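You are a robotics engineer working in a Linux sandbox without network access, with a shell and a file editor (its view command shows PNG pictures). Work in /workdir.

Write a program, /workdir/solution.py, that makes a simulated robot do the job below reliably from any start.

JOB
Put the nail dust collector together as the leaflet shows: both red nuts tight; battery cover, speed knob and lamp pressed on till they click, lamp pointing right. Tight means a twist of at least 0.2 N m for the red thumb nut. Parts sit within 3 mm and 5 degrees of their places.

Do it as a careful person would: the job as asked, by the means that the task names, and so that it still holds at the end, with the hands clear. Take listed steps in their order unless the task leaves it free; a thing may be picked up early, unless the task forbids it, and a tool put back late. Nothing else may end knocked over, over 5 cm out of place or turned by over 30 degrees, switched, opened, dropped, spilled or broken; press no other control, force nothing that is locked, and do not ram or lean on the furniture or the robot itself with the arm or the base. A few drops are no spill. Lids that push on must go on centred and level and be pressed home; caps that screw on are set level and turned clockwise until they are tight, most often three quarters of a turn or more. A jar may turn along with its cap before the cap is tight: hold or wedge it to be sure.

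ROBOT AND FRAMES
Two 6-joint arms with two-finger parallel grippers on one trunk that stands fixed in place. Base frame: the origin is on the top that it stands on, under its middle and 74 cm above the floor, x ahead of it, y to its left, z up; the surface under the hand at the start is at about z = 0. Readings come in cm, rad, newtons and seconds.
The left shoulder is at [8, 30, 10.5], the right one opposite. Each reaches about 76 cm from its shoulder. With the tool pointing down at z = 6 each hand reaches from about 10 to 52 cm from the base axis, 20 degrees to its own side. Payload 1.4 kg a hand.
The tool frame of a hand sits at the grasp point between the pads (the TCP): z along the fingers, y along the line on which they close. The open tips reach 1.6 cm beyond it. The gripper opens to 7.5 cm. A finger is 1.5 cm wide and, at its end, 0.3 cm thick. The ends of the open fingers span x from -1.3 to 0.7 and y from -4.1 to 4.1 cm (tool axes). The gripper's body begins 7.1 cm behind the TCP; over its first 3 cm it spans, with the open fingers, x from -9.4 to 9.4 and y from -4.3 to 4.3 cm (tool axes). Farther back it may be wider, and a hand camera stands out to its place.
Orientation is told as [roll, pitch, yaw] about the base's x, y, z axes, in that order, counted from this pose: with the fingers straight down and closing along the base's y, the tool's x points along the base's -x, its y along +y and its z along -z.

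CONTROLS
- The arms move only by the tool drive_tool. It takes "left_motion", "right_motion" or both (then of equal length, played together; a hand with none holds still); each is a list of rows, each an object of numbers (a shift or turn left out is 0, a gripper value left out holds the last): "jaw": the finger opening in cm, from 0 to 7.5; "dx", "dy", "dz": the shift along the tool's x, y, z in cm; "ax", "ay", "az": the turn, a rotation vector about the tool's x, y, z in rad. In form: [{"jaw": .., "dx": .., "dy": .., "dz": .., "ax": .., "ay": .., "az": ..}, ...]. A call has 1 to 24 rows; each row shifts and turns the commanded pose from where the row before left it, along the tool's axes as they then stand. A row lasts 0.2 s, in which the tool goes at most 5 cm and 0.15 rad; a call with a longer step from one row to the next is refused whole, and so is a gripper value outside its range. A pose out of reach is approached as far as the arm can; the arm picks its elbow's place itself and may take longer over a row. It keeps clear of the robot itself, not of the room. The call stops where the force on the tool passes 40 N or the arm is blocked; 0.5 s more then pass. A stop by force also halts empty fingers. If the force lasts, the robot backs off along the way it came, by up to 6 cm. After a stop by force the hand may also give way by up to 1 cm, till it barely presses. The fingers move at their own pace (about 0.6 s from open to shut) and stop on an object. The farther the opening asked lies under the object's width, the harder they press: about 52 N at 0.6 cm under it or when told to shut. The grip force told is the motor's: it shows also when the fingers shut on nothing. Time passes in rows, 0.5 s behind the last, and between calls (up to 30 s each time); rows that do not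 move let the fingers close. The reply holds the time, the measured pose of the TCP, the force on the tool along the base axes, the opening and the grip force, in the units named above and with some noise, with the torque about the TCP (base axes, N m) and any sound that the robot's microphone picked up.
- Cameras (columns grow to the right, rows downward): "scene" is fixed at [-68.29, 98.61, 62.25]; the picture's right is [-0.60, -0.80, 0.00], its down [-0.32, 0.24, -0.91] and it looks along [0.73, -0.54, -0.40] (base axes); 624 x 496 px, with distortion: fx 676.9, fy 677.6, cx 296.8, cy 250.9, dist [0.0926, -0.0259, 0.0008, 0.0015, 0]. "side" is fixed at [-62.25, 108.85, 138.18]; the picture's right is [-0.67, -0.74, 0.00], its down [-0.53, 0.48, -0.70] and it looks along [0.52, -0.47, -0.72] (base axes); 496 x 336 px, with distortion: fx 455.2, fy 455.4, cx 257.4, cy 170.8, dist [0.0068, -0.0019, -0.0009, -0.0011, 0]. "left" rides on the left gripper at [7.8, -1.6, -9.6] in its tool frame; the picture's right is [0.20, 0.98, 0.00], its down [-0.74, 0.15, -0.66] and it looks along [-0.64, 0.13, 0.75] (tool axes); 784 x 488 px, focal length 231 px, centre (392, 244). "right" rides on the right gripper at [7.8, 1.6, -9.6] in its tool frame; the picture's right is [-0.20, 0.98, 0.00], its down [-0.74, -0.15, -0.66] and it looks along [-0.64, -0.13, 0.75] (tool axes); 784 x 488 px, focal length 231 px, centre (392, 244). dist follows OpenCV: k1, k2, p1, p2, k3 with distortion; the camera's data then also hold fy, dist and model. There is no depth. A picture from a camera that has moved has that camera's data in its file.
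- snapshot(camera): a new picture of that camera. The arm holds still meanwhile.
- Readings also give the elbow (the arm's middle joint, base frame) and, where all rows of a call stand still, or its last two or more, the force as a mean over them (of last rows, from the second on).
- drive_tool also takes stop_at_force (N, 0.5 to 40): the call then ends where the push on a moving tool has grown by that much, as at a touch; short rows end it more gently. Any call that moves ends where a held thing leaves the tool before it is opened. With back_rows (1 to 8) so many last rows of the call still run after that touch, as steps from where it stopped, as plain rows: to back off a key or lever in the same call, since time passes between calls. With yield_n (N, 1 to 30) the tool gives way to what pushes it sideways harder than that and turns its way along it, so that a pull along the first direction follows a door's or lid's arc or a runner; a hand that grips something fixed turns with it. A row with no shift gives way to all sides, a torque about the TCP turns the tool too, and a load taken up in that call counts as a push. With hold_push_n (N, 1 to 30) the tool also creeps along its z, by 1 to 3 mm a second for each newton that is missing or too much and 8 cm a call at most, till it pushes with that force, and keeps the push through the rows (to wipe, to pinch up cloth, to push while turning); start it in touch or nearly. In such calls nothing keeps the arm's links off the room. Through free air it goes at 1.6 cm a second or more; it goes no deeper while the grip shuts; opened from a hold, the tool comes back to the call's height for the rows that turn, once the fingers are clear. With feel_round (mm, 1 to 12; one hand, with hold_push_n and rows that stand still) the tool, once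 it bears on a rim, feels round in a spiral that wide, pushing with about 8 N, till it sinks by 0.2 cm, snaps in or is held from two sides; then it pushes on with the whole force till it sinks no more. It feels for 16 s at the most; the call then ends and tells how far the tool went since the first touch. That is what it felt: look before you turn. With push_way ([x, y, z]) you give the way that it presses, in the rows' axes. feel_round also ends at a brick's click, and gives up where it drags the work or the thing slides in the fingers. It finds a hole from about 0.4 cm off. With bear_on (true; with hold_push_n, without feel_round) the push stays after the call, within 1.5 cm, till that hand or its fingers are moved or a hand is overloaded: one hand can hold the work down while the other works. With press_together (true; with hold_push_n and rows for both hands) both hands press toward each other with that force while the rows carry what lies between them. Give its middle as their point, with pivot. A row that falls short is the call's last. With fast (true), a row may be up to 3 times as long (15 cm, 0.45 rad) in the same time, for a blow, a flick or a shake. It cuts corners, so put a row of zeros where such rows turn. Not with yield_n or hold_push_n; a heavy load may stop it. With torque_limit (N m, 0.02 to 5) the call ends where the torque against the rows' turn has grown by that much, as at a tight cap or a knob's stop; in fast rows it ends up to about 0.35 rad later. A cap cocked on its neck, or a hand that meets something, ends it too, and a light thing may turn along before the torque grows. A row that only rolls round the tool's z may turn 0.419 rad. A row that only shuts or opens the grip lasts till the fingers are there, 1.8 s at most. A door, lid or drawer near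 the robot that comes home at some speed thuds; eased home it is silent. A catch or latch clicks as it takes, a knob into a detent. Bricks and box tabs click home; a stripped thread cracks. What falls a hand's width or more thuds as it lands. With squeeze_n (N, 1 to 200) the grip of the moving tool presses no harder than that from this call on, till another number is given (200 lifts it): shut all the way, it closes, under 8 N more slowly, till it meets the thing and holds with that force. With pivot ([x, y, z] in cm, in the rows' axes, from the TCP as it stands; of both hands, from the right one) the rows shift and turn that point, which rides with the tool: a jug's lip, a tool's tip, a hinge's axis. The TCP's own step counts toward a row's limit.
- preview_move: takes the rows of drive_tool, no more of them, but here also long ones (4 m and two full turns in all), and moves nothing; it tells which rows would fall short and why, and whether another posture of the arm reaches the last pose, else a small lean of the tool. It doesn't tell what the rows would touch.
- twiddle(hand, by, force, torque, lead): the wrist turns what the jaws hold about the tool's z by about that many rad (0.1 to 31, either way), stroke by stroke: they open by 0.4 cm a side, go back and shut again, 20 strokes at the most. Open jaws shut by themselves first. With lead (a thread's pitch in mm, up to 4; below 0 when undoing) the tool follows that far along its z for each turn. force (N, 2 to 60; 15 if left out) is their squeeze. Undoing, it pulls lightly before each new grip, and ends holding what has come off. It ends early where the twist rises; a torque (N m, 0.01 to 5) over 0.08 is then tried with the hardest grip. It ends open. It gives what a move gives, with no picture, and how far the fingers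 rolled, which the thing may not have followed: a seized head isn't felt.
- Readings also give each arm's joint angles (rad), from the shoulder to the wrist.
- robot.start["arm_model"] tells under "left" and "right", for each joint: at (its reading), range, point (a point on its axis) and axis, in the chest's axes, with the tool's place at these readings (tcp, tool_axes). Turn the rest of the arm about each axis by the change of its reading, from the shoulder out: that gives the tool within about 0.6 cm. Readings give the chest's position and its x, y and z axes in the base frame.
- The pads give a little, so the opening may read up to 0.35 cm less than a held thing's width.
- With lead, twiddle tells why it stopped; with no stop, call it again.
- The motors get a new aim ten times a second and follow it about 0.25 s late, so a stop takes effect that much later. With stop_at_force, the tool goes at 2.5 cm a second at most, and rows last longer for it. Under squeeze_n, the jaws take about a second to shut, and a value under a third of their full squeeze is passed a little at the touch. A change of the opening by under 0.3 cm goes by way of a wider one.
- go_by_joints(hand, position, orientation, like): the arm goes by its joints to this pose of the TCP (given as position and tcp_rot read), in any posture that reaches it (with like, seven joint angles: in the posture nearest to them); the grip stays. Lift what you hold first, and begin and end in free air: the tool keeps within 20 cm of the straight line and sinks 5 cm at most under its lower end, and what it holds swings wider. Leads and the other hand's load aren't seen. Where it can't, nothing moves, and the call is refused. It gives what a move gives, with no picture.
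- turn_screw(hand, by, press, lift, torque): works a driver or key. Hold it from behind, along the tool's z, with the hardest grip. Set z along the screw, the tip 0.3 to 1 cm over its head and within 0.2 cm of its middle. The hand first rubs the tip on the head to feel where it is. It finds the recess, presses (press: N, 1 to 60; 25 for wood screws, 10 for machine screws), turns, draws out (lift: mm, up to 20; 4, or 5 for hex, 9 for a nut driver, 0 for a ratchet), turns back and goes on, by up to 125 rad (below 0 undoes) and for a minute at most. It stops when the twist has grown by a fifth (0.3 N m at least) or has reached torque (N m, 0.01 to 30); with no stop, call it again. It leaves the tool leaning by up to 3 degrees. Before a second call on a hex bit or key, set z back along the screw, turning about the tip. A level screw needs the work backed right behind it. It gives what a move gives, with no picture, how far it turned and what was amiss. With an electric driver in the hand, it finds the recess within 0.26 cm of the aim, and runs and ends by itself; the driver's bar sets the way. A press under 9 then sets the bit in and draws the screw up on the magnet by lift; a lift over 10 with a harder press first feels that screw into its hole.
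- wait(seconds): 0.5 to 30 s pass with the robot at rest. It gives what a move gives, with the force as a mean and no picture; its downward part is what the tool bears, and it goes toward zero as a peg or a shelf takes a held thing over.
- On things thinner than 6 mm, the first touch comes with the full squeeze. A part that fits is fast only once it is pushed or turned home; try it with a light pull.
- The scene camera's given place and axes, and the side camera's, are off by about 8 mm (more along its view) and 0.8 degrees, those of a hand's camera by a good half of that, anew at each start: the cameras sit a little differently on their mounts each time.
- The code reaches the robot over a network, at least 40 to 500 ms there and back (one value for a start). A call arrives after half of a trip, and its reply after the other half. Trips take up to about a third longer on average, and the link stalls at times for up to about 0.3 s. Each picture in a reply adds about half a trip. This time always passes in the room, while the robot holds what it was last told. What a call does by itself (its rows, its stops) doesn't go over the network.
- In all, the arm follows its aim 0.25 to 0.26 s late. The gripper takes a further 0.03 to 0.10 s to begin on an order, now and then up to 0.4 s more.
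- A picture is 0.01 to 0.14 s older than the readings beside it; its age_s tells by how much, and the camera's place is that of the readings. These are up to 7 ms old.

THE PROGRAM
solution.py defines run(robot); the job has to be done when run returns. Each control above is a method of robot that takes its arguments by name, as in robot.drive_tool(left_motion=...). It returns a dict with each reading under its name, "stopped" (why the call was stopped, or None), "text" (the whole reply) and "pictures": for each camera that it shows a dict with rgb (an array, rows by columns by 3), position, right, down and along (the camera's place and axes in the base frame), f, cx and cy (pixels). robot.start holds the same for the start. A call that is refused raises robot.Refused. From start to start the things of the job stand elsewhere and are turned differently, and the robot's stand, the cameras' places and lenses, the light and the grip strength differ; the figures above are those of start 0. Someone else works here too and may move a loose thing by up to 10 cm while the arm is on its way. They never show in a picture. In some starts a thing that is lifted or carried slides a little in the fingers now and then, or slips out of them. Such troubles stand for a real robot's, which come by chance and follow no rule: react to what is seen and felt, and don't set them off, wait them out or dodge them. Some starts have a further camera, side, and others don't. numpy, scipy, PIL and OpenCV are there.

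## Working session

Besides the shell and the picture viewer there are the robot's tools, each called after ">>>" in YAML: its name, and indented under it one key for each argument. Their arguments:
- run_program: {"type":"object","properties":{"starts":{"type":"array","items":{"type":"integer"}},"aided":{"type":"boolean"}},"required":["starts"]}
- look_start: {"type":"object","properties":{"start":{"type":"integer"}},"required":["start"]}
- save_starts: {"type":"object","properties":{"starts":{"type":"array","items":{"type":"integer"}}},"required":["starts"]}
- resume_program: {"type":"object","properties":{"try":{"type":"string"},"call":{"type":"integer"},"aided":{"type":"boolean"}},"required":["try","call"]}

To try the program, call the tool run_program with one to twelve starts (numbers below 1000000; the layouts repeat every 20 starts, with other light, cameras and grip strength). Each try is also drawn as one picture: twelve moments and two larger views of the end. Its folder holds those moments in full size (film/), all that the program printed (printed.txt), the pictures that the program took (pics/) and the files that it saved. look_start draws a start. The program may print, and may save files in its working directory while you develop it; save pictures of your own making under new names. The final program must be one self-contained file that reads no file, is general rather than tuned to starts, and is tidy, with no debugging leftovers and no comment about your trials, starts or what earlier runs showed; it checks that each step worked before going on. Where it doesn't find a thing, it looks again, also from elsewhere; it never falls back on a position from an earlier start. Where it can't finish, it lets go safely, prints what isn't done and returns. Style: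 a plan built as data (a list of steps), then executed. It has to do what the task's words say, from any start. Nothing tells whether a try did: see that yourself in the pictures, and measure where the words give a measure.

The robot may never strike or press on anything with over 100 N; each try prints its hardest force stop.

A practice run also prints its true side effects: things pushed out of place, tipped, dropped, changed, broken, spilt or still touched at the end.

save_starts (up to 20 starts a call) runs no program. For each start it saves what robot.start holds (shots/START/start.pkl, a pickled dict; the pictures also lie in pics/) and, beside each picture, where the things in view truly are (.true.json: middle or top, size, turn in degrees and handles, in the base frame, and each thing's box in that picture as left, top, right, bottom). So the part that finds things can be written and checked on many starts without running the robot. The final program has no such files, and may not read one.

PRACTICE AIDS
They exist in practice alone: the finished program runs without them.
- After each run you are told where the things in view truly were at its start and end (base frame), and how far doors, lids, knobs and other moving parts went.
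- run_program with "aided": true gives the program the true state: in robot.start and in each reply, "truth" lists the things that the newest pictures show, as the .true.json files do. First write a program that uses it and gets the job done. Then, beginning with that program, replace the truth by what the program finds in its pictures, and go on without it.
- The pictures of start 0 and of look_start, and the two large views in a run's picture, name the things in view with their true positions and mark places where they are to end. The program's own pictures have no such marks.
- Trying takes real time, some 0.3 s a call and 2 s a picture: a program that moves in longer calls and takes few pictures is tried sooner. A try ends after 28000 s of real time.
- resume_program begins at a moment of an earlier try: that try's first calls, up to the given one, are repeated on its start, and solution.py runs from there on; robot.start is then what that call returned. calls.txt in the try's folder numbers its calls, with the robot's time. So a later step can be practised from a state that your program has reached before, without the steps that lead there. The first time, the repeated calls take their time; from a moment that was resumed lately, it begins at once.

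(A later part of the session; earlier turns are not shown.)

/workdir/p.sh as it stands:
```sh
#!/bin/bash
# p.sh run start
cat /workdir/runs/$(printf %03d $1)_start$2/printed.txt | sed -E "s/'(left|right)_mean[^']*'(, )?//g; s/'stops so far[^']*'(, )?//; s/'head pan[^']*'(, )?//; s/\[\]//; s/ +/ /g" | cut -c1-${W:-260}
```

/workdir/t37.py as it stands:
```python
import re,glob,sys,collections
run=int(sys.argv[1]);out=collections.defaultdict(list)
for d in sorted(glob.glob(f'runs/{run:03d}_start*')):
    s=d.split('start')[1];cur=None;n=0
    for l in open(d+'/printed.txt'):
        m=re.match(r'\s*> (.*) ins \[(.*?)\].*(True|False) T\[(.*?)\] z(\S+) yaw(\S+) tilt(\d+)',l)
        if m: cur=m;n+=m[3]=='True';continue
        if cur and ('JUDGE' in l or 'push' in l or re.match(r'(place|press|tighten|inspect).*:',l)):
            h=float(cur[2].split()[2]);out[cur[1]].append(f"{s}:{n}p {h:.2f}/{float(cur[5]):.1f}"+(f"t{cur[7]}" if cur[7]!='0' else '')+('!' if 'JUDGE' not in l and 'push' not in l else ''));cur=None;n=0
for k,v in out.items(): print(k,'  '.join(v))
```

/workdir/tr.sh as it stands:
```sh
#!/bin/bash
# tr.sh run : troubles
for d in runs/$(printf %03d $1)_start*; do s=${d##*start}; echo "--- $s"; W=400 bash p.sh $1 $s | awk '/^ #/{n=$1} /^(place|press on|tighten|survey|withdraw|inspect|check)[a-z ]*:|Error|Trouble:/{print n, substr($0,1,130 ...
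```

>>> run_program:
  starts: [61,63,65,66,68,69,71,72,74,75,76,78]
  aided: true

```text
start 61: the program ran to its end; ended at 1178 s after 696 calls; force stops 0; side effects: none; picture: runs/031_start61/film.png
truly, at the start (base frame, cm): dust collector housing middle [37.7, 23.0, 4.8], turned -86.0 degrees; fan unit middle [21.2, -11.6, 2.0], turned -168.0 degrees; pleated filter middle [20.7, 50.1, 1.3], turned -177.0 degrees; metal grille middle [51.4, 56.1, 0.9], turned -38.0 degrees; battery pack middle [22.2, -25.7, 1.2], turned -78.0 degrees; dust brush middle [51.5, -33.1, 3.4], turned -72.0 degrees; wrist rest middle [49.3, -11.5, 1.7], turned -90.0 degrees; red thumb nut middle [14.1, 14.0, 0.8], turned -74.0 degrees; red thumb nut middle [65.1, -7.3, 0.8], turned -32.0 degrees; battery cover middle [37.4, -12.3, 0.9], turned 75.0 degrees; speed knob middle [36.6, -1.4, 0.9], turned -129.0 degrees; clip-on lamp middle [43.7, -26.9, 4.9], turned -12.0 degrees; dust collector leaflet middle [63.1, 18.8, 13.3], turned -90.0 degrees
truly, at the end (base frame, cm): dust collector housing middle [37.6, 23.0, 4.8], turned -86.0 degrees; fan unit middle [35.2, 22.9, 2.9], turned -86.0 degrees; pleated filter middle [35.2, 22.7, 6.5], turned 94.0 degrees; metal grille middle [35.3, 22.7, 8.8], turned -86.0 degrees; battery pack middle [34.2, 36.6, 8.7], turned 94.0 degrees; dust brush middle [43.7, 9.6, 10.9], turned -22.0 degrees; wrist rest middle [44.8, 23.5, 10.2], turned -86.0 degrees; red thumb nut middle [34.7, 28.8, 4.1], turned -38.0 degrees; battery cover middle [34.1, 36.6, 9.4], turned 94.0 degrees; speed knob middle [33.2, 8.8, 9.5], turned -125.0 degrees; clip-on lamp middle [42.3, 35.5, 13.5], turned -86.0 degrees; sealed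 teal polish bottle middle [-17.4, -39.3, 3.6], turned -169.0 degrees
                                                                                                                                                                                                                                                                                                                                                                                                                                                                                                                                                                                                                                                                                                                                                                                                                                                                                                                                                                                                                                                                                                                                                                                                                                                                                                                                                                                                                                                                                                                                                                                                                                                                                                                                                                                                                                                                                                                                                                                                                                                                                                                                                                                                                                                                                                                                                                                                                          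                                                                                                                                                               
ALL OK []

start 63: the program ran to its end; ended at 1242 s after 651 calls; force stops 0; side effects: none; picture: runs/031_start63/film.png
truly, at the start (base frame, cm): dust collector housing middle [24.7, 5.4, 4.8], turned 176.0 degrees; fan unit middle [17.5, -19.1, 2.0], turned -10.0 degrees; pleated filter middle [22.7, 28.8, 1.3], turned -1.0 degrees; metal grille middle [48.7, 53.0, 0.9], turned 135.0 degrees; battery pack middle [23.6, -32.1, 1.2], turned -3.0 degrees; dust brush middle [46.1, -25.7, 3.4], turned -85.0 degrees; wrist rest middle [55.2, -21.2, 1.7], turned 90.0 degrees; red thumb nut middle [38.0, -12.0, 0.8], turned -60.0 degrees; red thumb nut middle [29.9, -21.5, 0.8], turned 161.0 degrees; battery cover middle [38.3, -27.3, 0.9], turned -81.0 degrees; speed knob middle [40.2, -20.1, 0.9], turned 52.0 degrees; clip-on lamp middle [37.6, -42.0, 4.9], turned 157.0 degrees; dust collector leaflet middle [61.0, 14.8, 13.3], turned -92.0 degrees
truly, at the end (base frame, cm): dust collector housing middle [24.5, 5.4, 4.8], turned 176.0 degrees; fan unit middle [24.6, 7.9, 2.9], turned 176.0 degrees; pleated filter middle [24.6, 7.8, 6.5], turned -4.0 degrees; metal grille middle [24.6, 7.9, 8.8], turned -4.0 degrees; battery pack middle [38.4, 7.0, 8.7], turned 176.0 degrees; dust brush middle [10.4, 1.2, 10.9], turned 32.0 degrees; wrist rest middle [24.1, -1.8, 10.2], turned -3.0 degrees; red thumb nut middle [30.6, 7.5, 4.1], turned -78.0 degrees; battery cover middle [38.4, 7.0, 9.4], turned -4.0 degrees; speed knob middle [11.1, 11.7, 9.5], turned 126.0 degrees;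 clip-on lamp middle [36.3, -1.0, 13.5], turned 176.0 degrees; sealed teal polish bottle middle [-17.4, -49.3, 3.6], turned -169.0 degrees; sealed white polish bottle middle [-17.4, -56.3, 2.9], turned -158.0 degrees; sealed red polish bottle middle [-17.4, -42.3, 3.6], turned -180.0 degrees
                                                                                                                                                                                                                                                                                                                                                                                                                                                                                                                                                                                                                                                                                                                                                                                                                                                                                                                                                                                                                                                                                                                                                                                                                                                                                                                                                                                                                                                                                                                                                                                                                                                                                                                                                                                                                                                                                                                                                                                                                                                                                                                                                                                           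                                                                                                                                                                                                                                                                                                                                                                                              
ALL OK []

start 65: the program ran to its end; ended at 1922 s after 964 calls; force stops 0; side effects: dc nut0 on the floor; picture: runs/031_start65/film.png
truly, at the start (base frame, cm): dust collector housing middle [35.1, 19.6, 4.8], turned -88.0 degrees; fan unit middle [18.8, -7.6, 2.0], turned -141.0 degrees; pleated filter middle [17.9, 50.6, 1.3], turned -18.0 degrees; metal grille middle [45.2, 60.5, 0.9], turned -63.0 degrees; battery pack middle [17.0, -19.9, 1.2], turned -75.0 degrees; dust brush middle [13.2, 11.1, 3.4], turned 12.0 degrees; wrist rest middle [48.3, -11.1, 1.7], turned -92.0 degrees; red thumb nut middle [62.8, -14.1, 0.8], turned -16.0 degrees; red thumb nut middle [49.1, 16.8, 0.8], turned -140.0 degrees; battery cover middle [34.5, -8.1, 0.9], turned -102.0 degrees; speed knob middle [41.2, -1.0, 0.9], turned -29.0 degrees; clip-on lamp middle [39.2, -29.8, 4.9], turned -158.0 degrees; dust collector leaflet middle [62.2, 14.3, 13.3], turned -90.0 degrees
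truly, at the end (base frame, cm): dust collector housing middle [35.1, 19.6, 4.8], turned -88.0 degrees; fan unit middle [32.6, 19.6, 2.9], turned -88.0 degrees; pleated filter middle [32.6, 19.6, 6.5], turned -88.0 degrees; metal grille middle [32.7, 19.5, 8.8], turned -88.0 degrees; battery pack middle [32.1, 33.4, 8.7], turned 92.0 degrees; dust brush middle [40.6, 5.9, 10.9], turned -1.0 degrees; wrist rest middle [42.3, 19.9, 10.2], turned -88.0 degrees; red thumb nut middle [47.7, -80.4, -73.2], turned -73.0 degrees; battery cover middle [32.2, 33.3, 9.4], turned -88.0 degrees; speed knob middle [30.1, 5.6, 9.5], turned 3.0 degrees; clip-on lamp middle [40.3, 32.0, 13.5], turned -88.0 degrees
                                                                                                                                                                                                                                                                                                                                                                                                                                                                                                                                                                                                                                                                                                                                                                                                                                                                                                                                                                                                                                                                                                                                                                                                                                                                                                                                                                                                                                                                                                                                                                                                                                                                                                                                                          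                                                                                                                                                                                                                                                                                                                                                                                                                                                                                                                                                                                                                                                                                                                                                                                         
FAILED ['place first nut', 'tighten first nut']

start 66: the program ran to its end; ended at 1353 s after 712 calls; force stops 0; side effects: none; picture: runs/031_start66/film.png
truly, at the start (base frame, cm): dust collector housing middle [31.9, 21.2, 4.8], turned -104.0 degrees; fan unit middle [17.2, -7.9, 2.0], turned -104.0 degrees; pleated filter middle [21.6, 54.8, 1.3], turned 134.0 degrees; metal grille middle [58.4, 56.2, 0.9], turned -66.0 degrees; battery pack middle [22.4, -27.1, 1.2], turned 16.0 degrees; dust brush middle [54.2, -7.2, 3.4], turned -45.0 degrees; wrist rest middle [49.1, -23.2, 1.7], turned -73.0 degrees; red thumb nut middle [43.1, -2.2, 0.8], turned -155.0 degrees; red thumb nut middle [36.6, -5.9, 0.8], turned 56.0 degrees; battery cover middle [33.2, -20.0, 0.9], turned -84.0 degrees; speed knob middle [36.0, -0.5, 0.9], turned 104.0 degrees; clip-on lamp middle [36.2, -29.1, 4.9], turned -100.0 degrees; dust collector leaflet middle [62.9, 20.3, 13.3], turned -89.0 degrees
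truly, at the end (base frame, cm): dust collector housing middle [31.8, 21.3, 4.8], turned -104.0 degrees; fan unit middle [29.4, 21.9, 2.9], turned -104.0 degrees; pleated filter middle [29.5, 22.0, 6.5], turned -104.0 degrees; metal grille middle [29.5, 22.0, 8.8], turned -104.0 degrees; battery pack middle [32.7, 35.4, 8.7], turned 76.0 degrees; dust brush middle [33.3, 6.8, 10.9], turned 17.0 degrees; wrist rest middle [38.8, 19.6, 10.2], turned 76.0 degrees; red thumb nut middle [30.9, 27.7, 4.1], turned -16.0 degrees; battery cover middle [32.7, 35.3, 9.4], turned 76.0 degrees; speed knob middle [23.2, 9.2, 9.5], turned 105.0 degrees; clip-on lamp middle [40.2, 31.8, 13.5], turned -104.0 degrees; sealed white polish bottle middle [-17.4, -46.3, 2.9], turned -158.0 degrees; sealed teal polish bottle middle [-17.4, -39.3, 3.6], turned -169.0 degrees
                                                                                                                                                                                                                                                                                                                                                                                                                                                                                                                                                                                                                                                                                                                                                                                                                                                                                                                                                                                                                                                                                                                                                                                                                                                                                                                                                                                                                                                                                                                                                                                             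                                                                                                                                                                                                                                                                                                                                                                                                                                                                                                                                                                                                                                                                                                                                                                                                                                                                                                                                                                                            
ALL OK []

start 68: the program ran to its end; ended at 1317 s after 819 calls; force stops 0; side effects: none; picture: runs/031_start68/film.png
truly, at the start (base frame, cm): dust collector housing middle [29.3, 18.7, 4.8], turned -86.0 degrees; fan unit middle [27.2, -8.8, 2.0], turned -89.0 degrees; pleated filter middle [13.3, 49.5, 1.3], turned 71.0 degrees; metal grille middle [41.0, 55.1, 0.9], turned -125.0 degrees; battery pack middle [28.4, -27.1, 1.2], turned 78.0 degrees; dust brush middle [47.7, -1.4, 3.4], turned 82.0 degrees; wrist rest middle [60.6, -16.3, 1.7], turned -48.0 degrees; red thumb nut middle [9.9, -0.5, 0.8], turned -115.0 degrees; red thumb nut middle [19.3, -9.1, 0.8], turned 1.0 degrees; battery cover middle [40.2, -21.4, 0.9], turned -125.0 degrees; speed knob middle [43.5, -6.9, 0.9],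 turned -104.0 degrees; clip-on lamp middle [44.1, -32.9, 4.9], turned 8.0 degrees; dust collector leaflet middle [62.8, 18.8, 13.3], turned -92.0 degrees
truly, at the end (base frame, cm): dust collector housing middle [29.1, 18.8, 4.8], turned -86.0 degrees; fan unit middle [26.6, 18.7, 2.9], turned -86.0 degrees; pleated filter middle [26.6, 18.7, 6.5], turned -86.0 degrees; metal grille middle [26.6, 18.6, 8.8], turned 93.0 degrees; battery pack middle [25.7, 32.4, 8.7], turned -87.0 degrees; dust brush middle [34.9, 5.3, 10.9], turned 102.0 degrees; wrist rest middle [36.4, 19.2, 10.2], turned 94.0 degrees; red thumb nut middle [26.3, 24.6, 4.1], turned -65.0 degrees; red thumb nut middle [27.0, 12.6, 4.1], turned 28.0 degrees; battery cover middle [25.8, 32.4, 9.4], turned 94.0 degrees; speed knob middle [24.5, 4.7, 9.5], turned -71.0 degrees; clip-on lamp middle [33.9, 31.3, 13.5], turned -87.0 degrees; sealed white polish bottle middle [-17.4, -46.3, 2.9], turned -158.0 degrees; sealed teal polish bottle middle [-17.4, -39.3, 3.6], turned -169.0 degrees
                                                                                                                                                                                                                                                                                                                                                                                                                                                                                                                                                                                                                                                                                                                                                                                                                                                                                                                                                                                                                                                                                                                                                                                                                                                                                                                                                                         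                                                                                                                                                                                                                                                                                                                                                                                                                                                                                                                                                                                                                                                                                                                                                                                                                                                                                                                                                                                                                                                                                                                                                                                                                
ALL OK []

start 69: the program ran to its end; ended at 1250 s after 689 calls; force stops 0; side effects: none; picture: runs/031_start69/film.png
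truly, at the start (base frame, cm): dust collector housing middle [23.8, 4.2, 4.8], turned -4.0 degrees; fan unit middle [20.5, -29.4, 2.0], turned -89.0 degrees; pleated filter middle [30.5, 32.1, 1.3], turned -52.0 degrees; metal grille middle [58.2, 33.1, 0.9], turned 172.0 degrees; battery pack middle [31.0, -16.1, 1.2], turned -88.0 degrees; dust brush middle [34.0, -48.6, 3.4], turned -156.0 degrees; wrist rest middle [48.6, -35.6, 1.7], turned -94.0 degrees; red thumb nut middle [46.4, 8.0, 0.8], turned 6.0 degrees; red thumb nut middle [60.8, -29.5, 0.8], turned 23.0 degrees; battery cover middle [34.6, -40.3, 0.9], turned -78.0 degrees; speed knob middle [39.4, -31.8, 0.9], turned -64.0 degrees; clip-on lamp middle [20.4, -49.1, 4.9], turned -37.0 degrees; dust collector leaflet middle [62.7, 0.7, 13.3], turned -89.0 degrees
truly, at the end (base frame, cm): dust collector housing middle [23.7, 4.1, 4.8], turned -5.0 degrees; fan unit middle [23.6, 1.6, 2.9], turned -5.0 degrees; pleated filter middle [23.5, 1.5, 6.5], turned -5.0 degrees; metal grille middle [23.5, 1.6, 8.8], turned 175.0 degrees; battery pack middle [9.8, 2.7, 8.7], turned -5.0 degrees; dust brush middle [37.9, 7.9, 10.9], turned -86.0 degrees; wrist rest middle [24.4, 11.2, 10.2], turned -5.0 degrees; red thumb nut middle [17.6, 2.1, 4.1], turned -146.0 degrees; red thumb nut middle [29.5, 1.1, 4.1], turned 88.0 degrees; battery cover middle [9.8, 2.7, 9.4], turned -5.0 degrees; speed knob middle [37.0, -2.6, 9.5], turned -8.0 degrees; clip-on lamp middle [12.1, 10.7, 13.5], turned -5.0 degrees; sealed red polish bottle middle [-17.4, -52.3, 3.6], turned -180.0 degrees; sealed teal polish bottle middle [-17.4, -59.3, 3.6], turned -169.0 degrees
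                                                                                                                                                                                                                                                                                                                                                                                                                                                                                                                                                                                                                                                                                                                                                                                                                                                                                                                                                                                                                                                                                                                                                                                                                                                                                                                                                                                                                                                                                                                                                                                                                                                                                                                                                                                                                                                                                                                                                                                                                                                                                                                                                                                                                                                                                                                                                                                                                                                                                                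                                                                                         
ALL OK []

start 71: the program ran to its end; ended at 1349 s after 672 calls; force stops 0; side effects: none; picture: runs/031_start71/film.png
truly, at the start (base frame, cm): dust collector housing middle [36.3, -7.2, 4.8], turned -95.0 degrees; fan unit middle [22.0, -34.5, 2.0], turned 13.0 degrees; pleated filter middle [26.5, 31.8, 1.3], turned -100.0 degrees; metal grille middle [56.6, 24.6, 0.9], turned -180.0 degrees; battery pack middle [59.0, -50.4, 1.2], turned -135.0 degrees; dust brush middle [35.8, -31.6, 3.4], turned -78.0 degrees; wrist rest middle [48.7, -39.2, 1.7], turned -91.0 degrees; red thumb nut middle [16.2, -15.7, 0.8], turned -14.0 degrees; red thumb nut middle [27.5, -60.6, 0.8], turned 177.0 degrees; battery cover middle [28.2, -49.5, 0.9], turned -67.0 degrees; speed knob middle [41.8, -38.1, 0.9], turned -79.0 degrees; clip-on lamp middle [39.6, -53.7, 4.9], turned 78.0 degrees; sealed red polish bottle middle [-17.4, -62.3, 3.6], turned -180.0 degrees; sealed teal polish bottle middle [-17.4, -69.3, 3.6], turned -169.0 degrees; dust collector leaflet middle [63.0, -8.2, 13.3], turned -91.0 degrees
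truly, at the end (base frame, cm): dust collector housing middle [36.2, -7.2, 4.8], turned -95.0 degrees; fan unit middle [33.7, -7.0, 2.9], turned 85.0 degrees; pleated filter middle [33.8, -7.0, 6.5], turned 85.0 degrees; metal grille middle [33.8, -7.0, 8.8], turned 85.0 degrees; battery pack middle [34.9, 6.7, 8.7], turned -95.0 degrees; dust brush middle [40.0, -21.3, 10.9], turned -53.0 degrees; wrist rest middle [43.4, -7.9, 10.2], turned 85.0 degrees; red thumb nut middle [34.3, -1.0, 4.1], turned -174.0 degrees; red thumb nut middle [33.2, -12.9, 4.1], turned -130.0 degrees; battery cover middle [35.0, 6.8, 9.4], turned -95.0 degrees; speed knob middle [29.5, -20.4, 9.5], turned -40.0 degrees; clip-on lamp middle [42.9, 4.4, 13.5], turned -94.0 degrees; folded purple t-shirt middle [26.6, 82.3, 0.9], turned -91.0 degrees; sealed red polish bottle middle [-17.4, -62.3, 3.6], turned -180.0 degrees
                                                                                                                                                                                                                                                                                                                                                                                                                                                                                                                                                                                                                                                                                                                                                                                                                                                                                                                                                                                                                                                                                                                                                                                                                                                                                                                                                                                                                                                                                                                                         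                                                                                                                                                                                                                                                                                                                                                                                                                                                                                                                                                                                                                                                                                                                                                                                                                                                                                                                                                                                                                                                
ALL OK []

start 72: the program ran to its end; ended at 1150 s after 700 calls; force stops 0; side effects: none; picture: runs/031_start72/film.png
truly, at the start (base frame, cm): dust collector housing middle [25.7, -5.4, 4.8], turned -161.0 degrees; fan unit middle [20.4, -34.6, 2.0], turned 92.0 degrees; pleated filter middle [26.8, 24.5, 1.3], turned 50.0 degrees; metal grille middle [53.4, 28.9, 0.9], turned -170.0 degrees; battery pack middle [39.7, -63.5, 1.2], turned 22.0 degrees; dust brush middle [11.6, -46.2, 3.4], turned -118.0 degrees; wrist rest middle [45.7, -44.5, 1.7], turned -3.0 degrees; red thumb nut middle [52.6, -54.4, 0.8], turned -69.0 degrees; red thumb nut middle [35.2, -31.5, 0.8], turned 10.0 degrees; battery cover middle [20.7, -49.8, 0.9], turned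 0.0 degrees; speed knob middle [29.3, -39.8, 0.9], turned -110.0 degrees; clip-on lamp middle [27.5, -59.3, 4.9], turned -70.0 degrees; dust collector leaflet middle [61.1, -11.1, 13.3], turned -88.0 degrees
truly, at the end (base frame, cm): dust collector housing middle [25.6, -5.5, 4.8], turned -161.0 degrees; fan unit middle [24.8, -3.1, 2.9], turned -161.0 degrees; pleated filter middle [24.8, -3.1, 6.5], turned -161.0 degrees; metal grille middle [24.8, -3.0, 8.8], turned -161.0 degrees; battery pack middle [37.8, 1.3, 8.7], turned -161.0 degrees; dust brush middle [14.1, -14.7, 10.9], turned 22.0 degrees; wrist rest middle [27.9, -12.3, 10.2], turned 19.0 degrees; red thumb nut middle [19.1, -5.1, 4.1], turned -15.0 degrees; red thumb nut middle [30.5, -1.2, 4.1], turned 105.0 degrees; battery cover middle [37.8, 1.4, 9.4], turned 19.0 degrees; speed knob middle [10.8, -4.7, 9.5], turned -16.0 degrees; clip-on lamp middle [38.9, -6.8, 13.5], turned -161.0 degrees; folded purple t-shirt middle [26.6, 82.3, 0.9], turned -91.0 degrees; sealed red polish bottle middle [-17.4, -62.3, 3.6], turned -180.0 degrees
                                                                                                                                                                                                                                                                                                                                                                                                                                                                                                                                                                                                                                                                                                                                                                                                                                                                                                                                                                                                                                                                                                                                                                                                                                                                                                                   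                                                                                                                                                                                                                                                                                                                                                                                                                                                                                                                                                                                                                                                                                                                                                                                                                                                                                                                                                                                                                                                                                                                                                                                                                                                                      
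ALL OK []

start 74: the program ran to its end; ended at 1045 s after 621 calls; force stops 0; side effects: none; picture: runs/031_start74/film.png
truly, at the start (base frame, cm): dust collector housing middle [23.9, 12.5, 4.8], turned 89.0 degrees; fan unit middle [16.4, -11.9, 2.0], turned 175.0 degrees; pleated filter middle [22.9, 44.1, 1.3], turned -29.0 degrees; metal grille middle [49.2, 57.4, 0.9], turned 180.0 degrees; battery pack middle [18.2, -23.5, 1.2], turned -149.0 degrees; dust brush middle [39.2, 16.0, 3.4], turned -153.0 degrees; wrist rest middle [55.1, -14.4, 1.7], turned -99.0 degrees; red thumb nut middle [40.6, 24.6, 0.8], turned -178.0 degrees; red thumb nut middle [46.2, 28.1, 0.8], turned 59.0 degrees; battery cover middle [34.8, -14.7, 0.9], turned -108.0 degrees; speed knob middle [46.7, -6.2, 0.9], turned 163.0 degrees; clip-on lamp middle [46.2, -19.9, 4.9], turned -105.0 degrees; dust collector leaflet middle [62.1, 20.0, 13.3], turned -90.0 degrees
truly, at the end (base frame, cm): dust collector housing middle [24.0, 12.5, 4.8], turned 89.0 degrees; fan unit middle [26.5, 12.5, 2.9], turned -91.0 degrees; pleated filter middle [26.4, 12.5, 6.5], turned -91.0 degrees; metal grille middle [26.5, 12.4, 8.8], turned 89.0 degrees; battery pack middle [26.3, -1.3, 8.7], turned -91.0 degrees; dust brush middle [19.0, 26.3, 10.9], turned -153.0 degrees; wrist rest middle [16.7, 12.5, 10.2], turned -91.0 degrees; red thumb nut middle [26.4, 6.4, 4.1], turned 139.0 degrees; red thumb nut middle [26.5, 18.4, 4.1], turned 1.0 degrees; battery cover middle [26.3, -1.4, 9.4], turned -90.0 degrees; speed knob middle [29.6, 26.2, 9.5], turned -137.0 degrees; clip-on lamp middle [18.2, 0.4, 13.5], turned 89.0 degrees; sealed teal polish bottle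 middle [-17.4, -39.3, 3.6], turned -169.0 degrees; sealed red polish bottle middle [-17.4, -32.3, 3.6], turned -180.0 degrees
                                                                                                                                                                                                                                                                                                                                                                                                                                                                                                                                                                                                                                                                                                                                                                                                                                                                                                                                                                                                                                                                                                                                                                                                                                                                                                                                                                                                                                                                                                                                                                                                                                                                                                                                                                                                                                                                                                                                                                                                                                                                                                                                                                                                                                                                                                                                                                 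                                                                                                                                                                                                                        
ALL OK []

start 75: the program ran to its end; ended at 1714 s after 1162 calls; force stops 0; side effects: none; picture: runs/031_start75/film.png
truly, at the start (base frame, cm): dust collector housing middle [26.1, 5.3, 4.8], turned 163.0 degrees; fan unit middle [18.7, -43.9, 2.0], turned -132.0 degrees; pleated filter middle [24.3, 37.6, 1.3], turned 174.0 degrees; metal grille middle [48.3, 30.8, 0.9], turned -174.0 degrees; battery pack middle [16.5, -23.4, 1.2], turned -142.0 degrees; dust brush middle [40.0, -16.6, 3.4], turned -159.0 degrees; wrist rest middle [56.5, -33.7, 1.7], turned -172.0 degrees; red thumb nut middle [35.2, -22.5, 0.8], turned 73.0 degrees; red thumb nut middle [46.7, -20.7, 0.8], turned 103.0 degrees; battery cover middle [38.7, -35.0, 0.9], turned -100.0 degrees; speed knob middle [32.0, -28.5, 0.9], turned -119.0 degrees; clip-on lamp middle [58.3, -49.4, 4.9], turned -61.0 degrees; dust collector leaflet middle [62.4, -2.2, 13.3], turned -87.0 degrees
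truly, at the end (base frame, cm): dust collector housing middle [26.0, 5.3, 4.8], turned 163.0 degrees; fan unit middle [26.7, 7.7, 2.9], turned 163.0 degrees; pleated filter middle [26.7, 7.7, 6.5], turned 163.0 degrees; metal grille middle [26.7, 7.8, 8.8], turned 163.0 degrees; battery pack middle [40.0, 3.6, 8.7], turned -17.0 degrees; dust brush middle [11.6, 3.5, 11.1], turned -72.0 degrees; wrist rest middle [23.9, -1.6, 10.2], turned -17.0 degrees; red thumb nut middle [21.0, 9.5, 4.1], turned -18.0 degrees; red thumb nut middle [32.5, 6.0, 4.1], turned -140.0 degrees; battery cover middle [39.9, 3.7, 9.4], turned -17.0 degrees; speed knob middle [14.4, 14.6, 9.5], turned -31.0 degrees; clip-on lamp middle [36.0, -3.6, 13.5], turned 163.0 degrees
                                                                                                                                                                                                                                                                                                                                                                                                                                                                                                                                                                                                                                                                                                                                                                                                                                                                                                                                                                                                                                                                                                                                                                                                                                                                                                                                                                                                                                                                                                                                                                                                                                                                                                 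                                                                                                                                                                                                                                                                                                                                                                                                                                                                                                                                                                                                                                                                                                                                                                                                                                                                      
FAILED ['place wrist rest']

start 76: the program ran to its end; ended at 1462 s after 811 calls; force stops 0; side effects: none; picture: runs/031_start76/film.png
truly, at the start (base frame, cm): dust collector housing middle [32.5, 21.5, 4.8], turned -90.0 degrees; fan unit middle [30.4, -4.9, 2.0], turned -88.0 degrees; pleated filter middle [19.0, 51.2, 1.3], turned 36.0 degrees; metal grille middle [45.2, 54.8, 0.9], turned -93.0 degrees; battery pack middle [19.5, -24.3, 1.2], turned -81.0 degrees; dust brush middle [16.0, -11.1, 3.4], turned 101.0 degrees; wrist rest middle [57.2, -17.8, 1.7], turned -61.0 degrees; red thumb nut middle [25.1, -18.0, 0.8], turned -164.0 degrees; red thumb nut middle [47.0, 10.7, 0.8], turned -150.0 degrees; battery cover middle [43.6, -18.4, 0.9], turned -54.0 degrees; speed knob middle [41.4, -4.6, 0.9], turned 86.0 degrees; clip-on lamp middle [28.8, -30.5, 4.9], turned -27.0 degrees; dust collector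 leaflet middle [62.1, 20.0, 13.3], turned -90.0 degrees
truly, at the end (base frame, cm): dust collector housing middle [32.5, 21.5, 4.8], turned -90.0 degrees; fan unit middle [30.0, 21.5, 2.9], turned -90.0 degrees; pleated filter middle [29.9, 21.6, 6.5], turned -90.0 degrees; metal grille middle [30.0, 21.6, 8.8], turned 90.0 degrees; dust brush middle [37.5, 7.8, 10.9], turned 116.0 degrees; wrist rest middle [39.7, 21.6, 10.2], turned -90.0 degrees; battery cover middle [29.9, 35.3, 9.4], turned -90.0 degrees; speed knob middle [27.0, 7.7, 9.5], turned 176.0 degrees; clip-on lamp middle [38.0, 33.7, 13.5], turned -90.0 degrees
                                                                                                                                                                                                                                                                                                                                                                                                                                                                                                                                                                                                                                                                                                                                                                                                                                                                                                                                                                                                                                                                                                                                                                                                                                                                                                                                                                                                                                                                                                                                                                                                                                                                                                                                                                                                                            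                                                                                                                                                                                                                                                                                                                                                                                                                                                                                                                                                                                                                                                                                                                                                             
ALL OK []

start 78: the program ran to its end; ended at 1042 s after 643 calls; force stops 0; side effects: none; picture: runs/031_start78/film.png
truly, at the start (base frame, cm): dust collector housing middle [27.5, 0.3, 4.8], turned 160.0 degrees; fan unit middle [19.6, -27.4, 2.0], turned -104.0 degrees; pleated filter middle [24.8, 26.8, 1.3], turned -163.0 degrees; metal grille middle [51.2, 34.0, 0.9], turned -8.0 degrees; battery pack middle [17.0, -42.9, 1.2], turned 100.0 degrees; dust brush middle [33.6, -26.0, 3.4], turned -28.0 degrees; wrist rest middle [59.0, -36.7, 1.7], turned -121.0 degrees; red thumb nut middle [34.9, -48.0, 0.8], turned -50.0 degrees; red thumb nut middle [45.7, -23.2, 0.8], turned -1.0 degrees; battery cover middle [43.0, -39.7, 0.9], turned 100.0 degrees; speed knob middle [30.2, -35.9, 0.9], turned 21.0 degrees; clip-on lamp middle [44.0, -53.7, 4.9], turned -99.0 degrees; dust collector leaflet middle [61.5, -0.3, 13.3], turned -93.0 degrees; sealed red polish bottle middle [-17.4, -52.3, 3.6], turned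 -180.0 degrees; sealed teal polish bottle middle [-17.4, -59.3, 3.6], turned -169.0 degrees
truly, at the end (base frame, cm): dust collector housing middle [27.5, 0.4, 4.8], turned 160.0 degrees; fan unit middle [28.3, 2.6, 2.9], turned -20.0 degrees; pleated filter middle [28.2, 2.7, 6.5], turned 160.0 degrees; metal grille middle [28.3, 2.6, 8.8], turned -20.0 degrees; battery pack middle [41.3, -2.0, 8.7], turned 160.0 degrees; dust brush middle [12.8, 0.2, 10.9], turned 72.0 degrees; wrist rest middle [25.0, -6.4, 10.2], turned 160.0 degrees; red thumb nut middle [22.7, 4.7, 4.1], turned 20.0 degrees; red thumb nut middle [33.9, 0.7, 4.1], turned 59.0 degrees; battery cover middle [41.3, -1.9, 9.4], turned 160.0 degrees; speed knob middle [16.3, 10.2, 9.5], turned 121.0 degrees; clip-on lamp middle [37.0, -9.0, 13.5], turned 160.0 degrees; sealed red polish bottle middle [-17.4, -52.3, 3.6], turned -180.0 degrees; sealed teal polish bottle middle [-17.4, -59.3, 3.6], turned -169.0 degrees
                                                                                                                                                                                                                                                                                                                                                                                                                                                                                                                                                                                                                                                                                                                                                                                                                                                                                                                                                                                                                                                                                                                                                                                                                                                                                                                                                                                                                                             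                                                                                                                                                                                                                                                                                                                                                                                                                                                                                                                                                                                                                                                                                                                                                                                                                                                                                                                                                                                                                                                                                                                                            
ALL OK []
```

```bash
cd /workdir && cp -r src src_bak31 && bash tr.sh 31 | cut -c1-200 | head -70; python t37.py 31 | cut -c1-260
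```

```text
--- 61

--- 63

--- 65
#135 heard: thud']
#136 place first nut: the first nut is not where it should be
#175 place first nut: the first nut is nowhere to be seen + + + +
#327 tighten first nut: the first nut is nowhere to be seen + + + + +
--- 66
#453 place battery: the battery is not where it should be
--- 68
#493 place grille: stopped in row 8 (left hand): the held thing left the tool; the commanded pose is now the measured one
#516 place grille: stopped in row 9 (left hand): the held thing left the tool; the commanded pose is now the measured one
--- 69
#262 place second nut: the second nut does not go in
--- 71
#222 place second nut: the second nut is not where it should be
#394 place filter: the filter is not where it should be
--- 72
#432 place grille: the grille is not where it should be
#507 place grille: the grille does not go in
--- 74
#223 place second nut: the second nut is not where it should be
#530 place wrist rest: the wrist rest is not where it should be
#574 press on lamp: the lamp is not where it should be
--- 75
#693 place wrist rest: the wrist rest does not go in
#708 place wrist rest: the wrist rest is not where it should be
#780 place wrist rest: the wrist rest does not go in + +
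#977 place wrist rest: the wrist rest is not where it should be
--- 76
#232 place second nut: the second nut is not where it should be
#472 place grille: stopped in row 4 (left hand): the held thing left the tool; the commanded pose is now the measured one
#496 place grille: stopped in row 10 (left hand): the held thing left the tool; the commanded pose is now the measured one
--- 78
#529 place wrist rest: something is in the right arm's way
#530 place wrist rest: a pose is out of the right arm's reach
#564 press on lamp: something is in the right arm's way
fan 61:2p 0.10/0.0  63:1p 0.04/0.0  65:1p 0.05/0.0  66:1p 0.02/0.0  68:10p 0.02/0.0t1  69:3p 0.05/0.0  71:1p -0.07/0.0  72:7p 0.06/0.0  74:6p 0.02/0.0  75:12p -0.05/0.0  76:2p 0.03/0.0t1  78:10p 0.07/0.0t1
first nut 61:1p 0.54/0.6  63:3p 0.62/0.6  65:31p 1.14/1.2t1!  66:1p 0.49/0.6  68:1p 0.60/0.6  69:1p 0.59/0.6  71:6p 0.80/0.6  72:1p 0.64/0.6  74:2p 0.54/0.6  75:1p 0.52/0.6  76:1p 0.57/0.6  78:1p 0.61/0.6
second nut 61:1p 0.65/0.6  63:1p 0.63/0.6  65:3p 0.65/0.6  66:9p 0.41/0.6  68:3p 0.61/0.6  69:31p 1.14/1.2t1!  69:1p 0.69/0.6  71:1p 0.64/0.6  72:3p 0.54/0.6  74:1p 0.60/0.6  75:1p 0.67/0.6  76:1p 0.44/0.6  78:2p 0.64/0.6
filter 61:1p 0.06/0.0  63:1p 0.03/0.0  65:1p 0.05/0.0  66:1p 0.05/0.0  68:1p 0.04/0.0  69:2p 0.17/0.0t1  71:1p 0.20/0.0t1  72:1p -0.04/0.0  74:1p 0.00/0.0  75:1p -0.00/0.0  76:1p 0.10/0.0t1  78:1p -0.06/0.0
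grille 61:1p -0.02/-0.0  63:3p -0.05/-0.0  65:16p 0.23/-0.0t2  66:1p 0.12/-0.0  68:1p 0.08/-0.0  69:2p -0.05/-0.0  71:3p -0.08/-0.0  72:4p 0.17/-0.0t2  72:31p 0.55/-0.0t3!  72:2p -0.06/-0.0  74:1p 0.10/-0.0  75:3p -0.10/-0.0  76:5p 0.18/-0.0t1  78:1p -0.03/-0.
battery 61:1p -0.03/-0.0t1  63:1p -0.04/-0.0  65:1p 0.03/-0.0t1  66:1p 0.01/-0.0  68:1p -0.06/-0.0t1  69:1p 0.03/-0.0t1  71:1p -0.00/-0.0t1  72:2p -0.01/-0.0t1  74:1p 0.01/-0.0t1  75:1p 0.13/-0.0  76:1p 0.08/-0.0t5  78:1p -0.10/-0.0
battery cover 61:1p 0.05/-0.0  63:1p 0.13/-0.0t1  65:1p -0.05/-0.0  66:1p -0.11/-0.0  68:1p -0.05/-0.0t1  69:1p -0.02/-0.0  71:3p 0.20/0.1t1  72:1p 0.06/-0.0t2  74:1p -0.01/-0.0t1  75:1p -0.06/-0.0  76:1p -0.12/-0.0t1  78:2p 0.09/0.1
speed knob 61:1p -0.06/0.0t1  63:1p 0.12/0.1t1  65:1p 0.02/0.0t1  66:1p -0.15/0.0t2  68:1p -0.02/0.0  69:1p -0.02/0.0t1  71:2p -0.04/-0.1t2  72:1p -0.03/0.0  74:1p -0.02/0.0t1  75:6p -0.09/0.0t1  76:2p -0.02/0.0t2  78:1p -0.04/0.0
wrist rest 61:1p -0.14/-0.0  63:1p 0.03/-0.0t1  65:2p -0.05/-0.0  66:8p -0.05/-0.0  68:1p -0.04/-0.0  69:1p 0.05/-0.0  71:1p 0.05/-0.0t1  72:1p 0.20/-0.0  74:2p -0.10/-0.0  75:21p 1.22/0.9t1!  75:1p 1.38/0.9!  75:9p 1.57/0.8t1!  75:17p 1.56/0.8t2!  75:1p -0.09
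lamp 61:1p -0.09/0.0  63:4p -0.07/0.0  65:1p 0.08/0.1  66:1p -0.05/0.0  68:7p -0.13/0.0  69:1p -0.01/0.0  71:1p -0.04/0.0  72:1p -0.11/0.0  74:6p -0.13/0.0!  75:1p 0.12/0.0  76:1p -0.05/0.0  78:11p -0.27/0.0
brush 61:2p 0.01/-0.0  63:1p -0.05/-0.0t1  65:2p -0.09/-0.0t1  66:1p 0.03/-0.0  68:2p -0.06/-0.0  69:1p -0.07/-0.0  71:2p -0.02/-0.0t1  72:1p -0.16/-0.0  74:1p -0.04/-0.0  75:2p 0.04/-0.0t1  76:3p -0.11/-0.0  78:5p -0.13/-0.0t1
```

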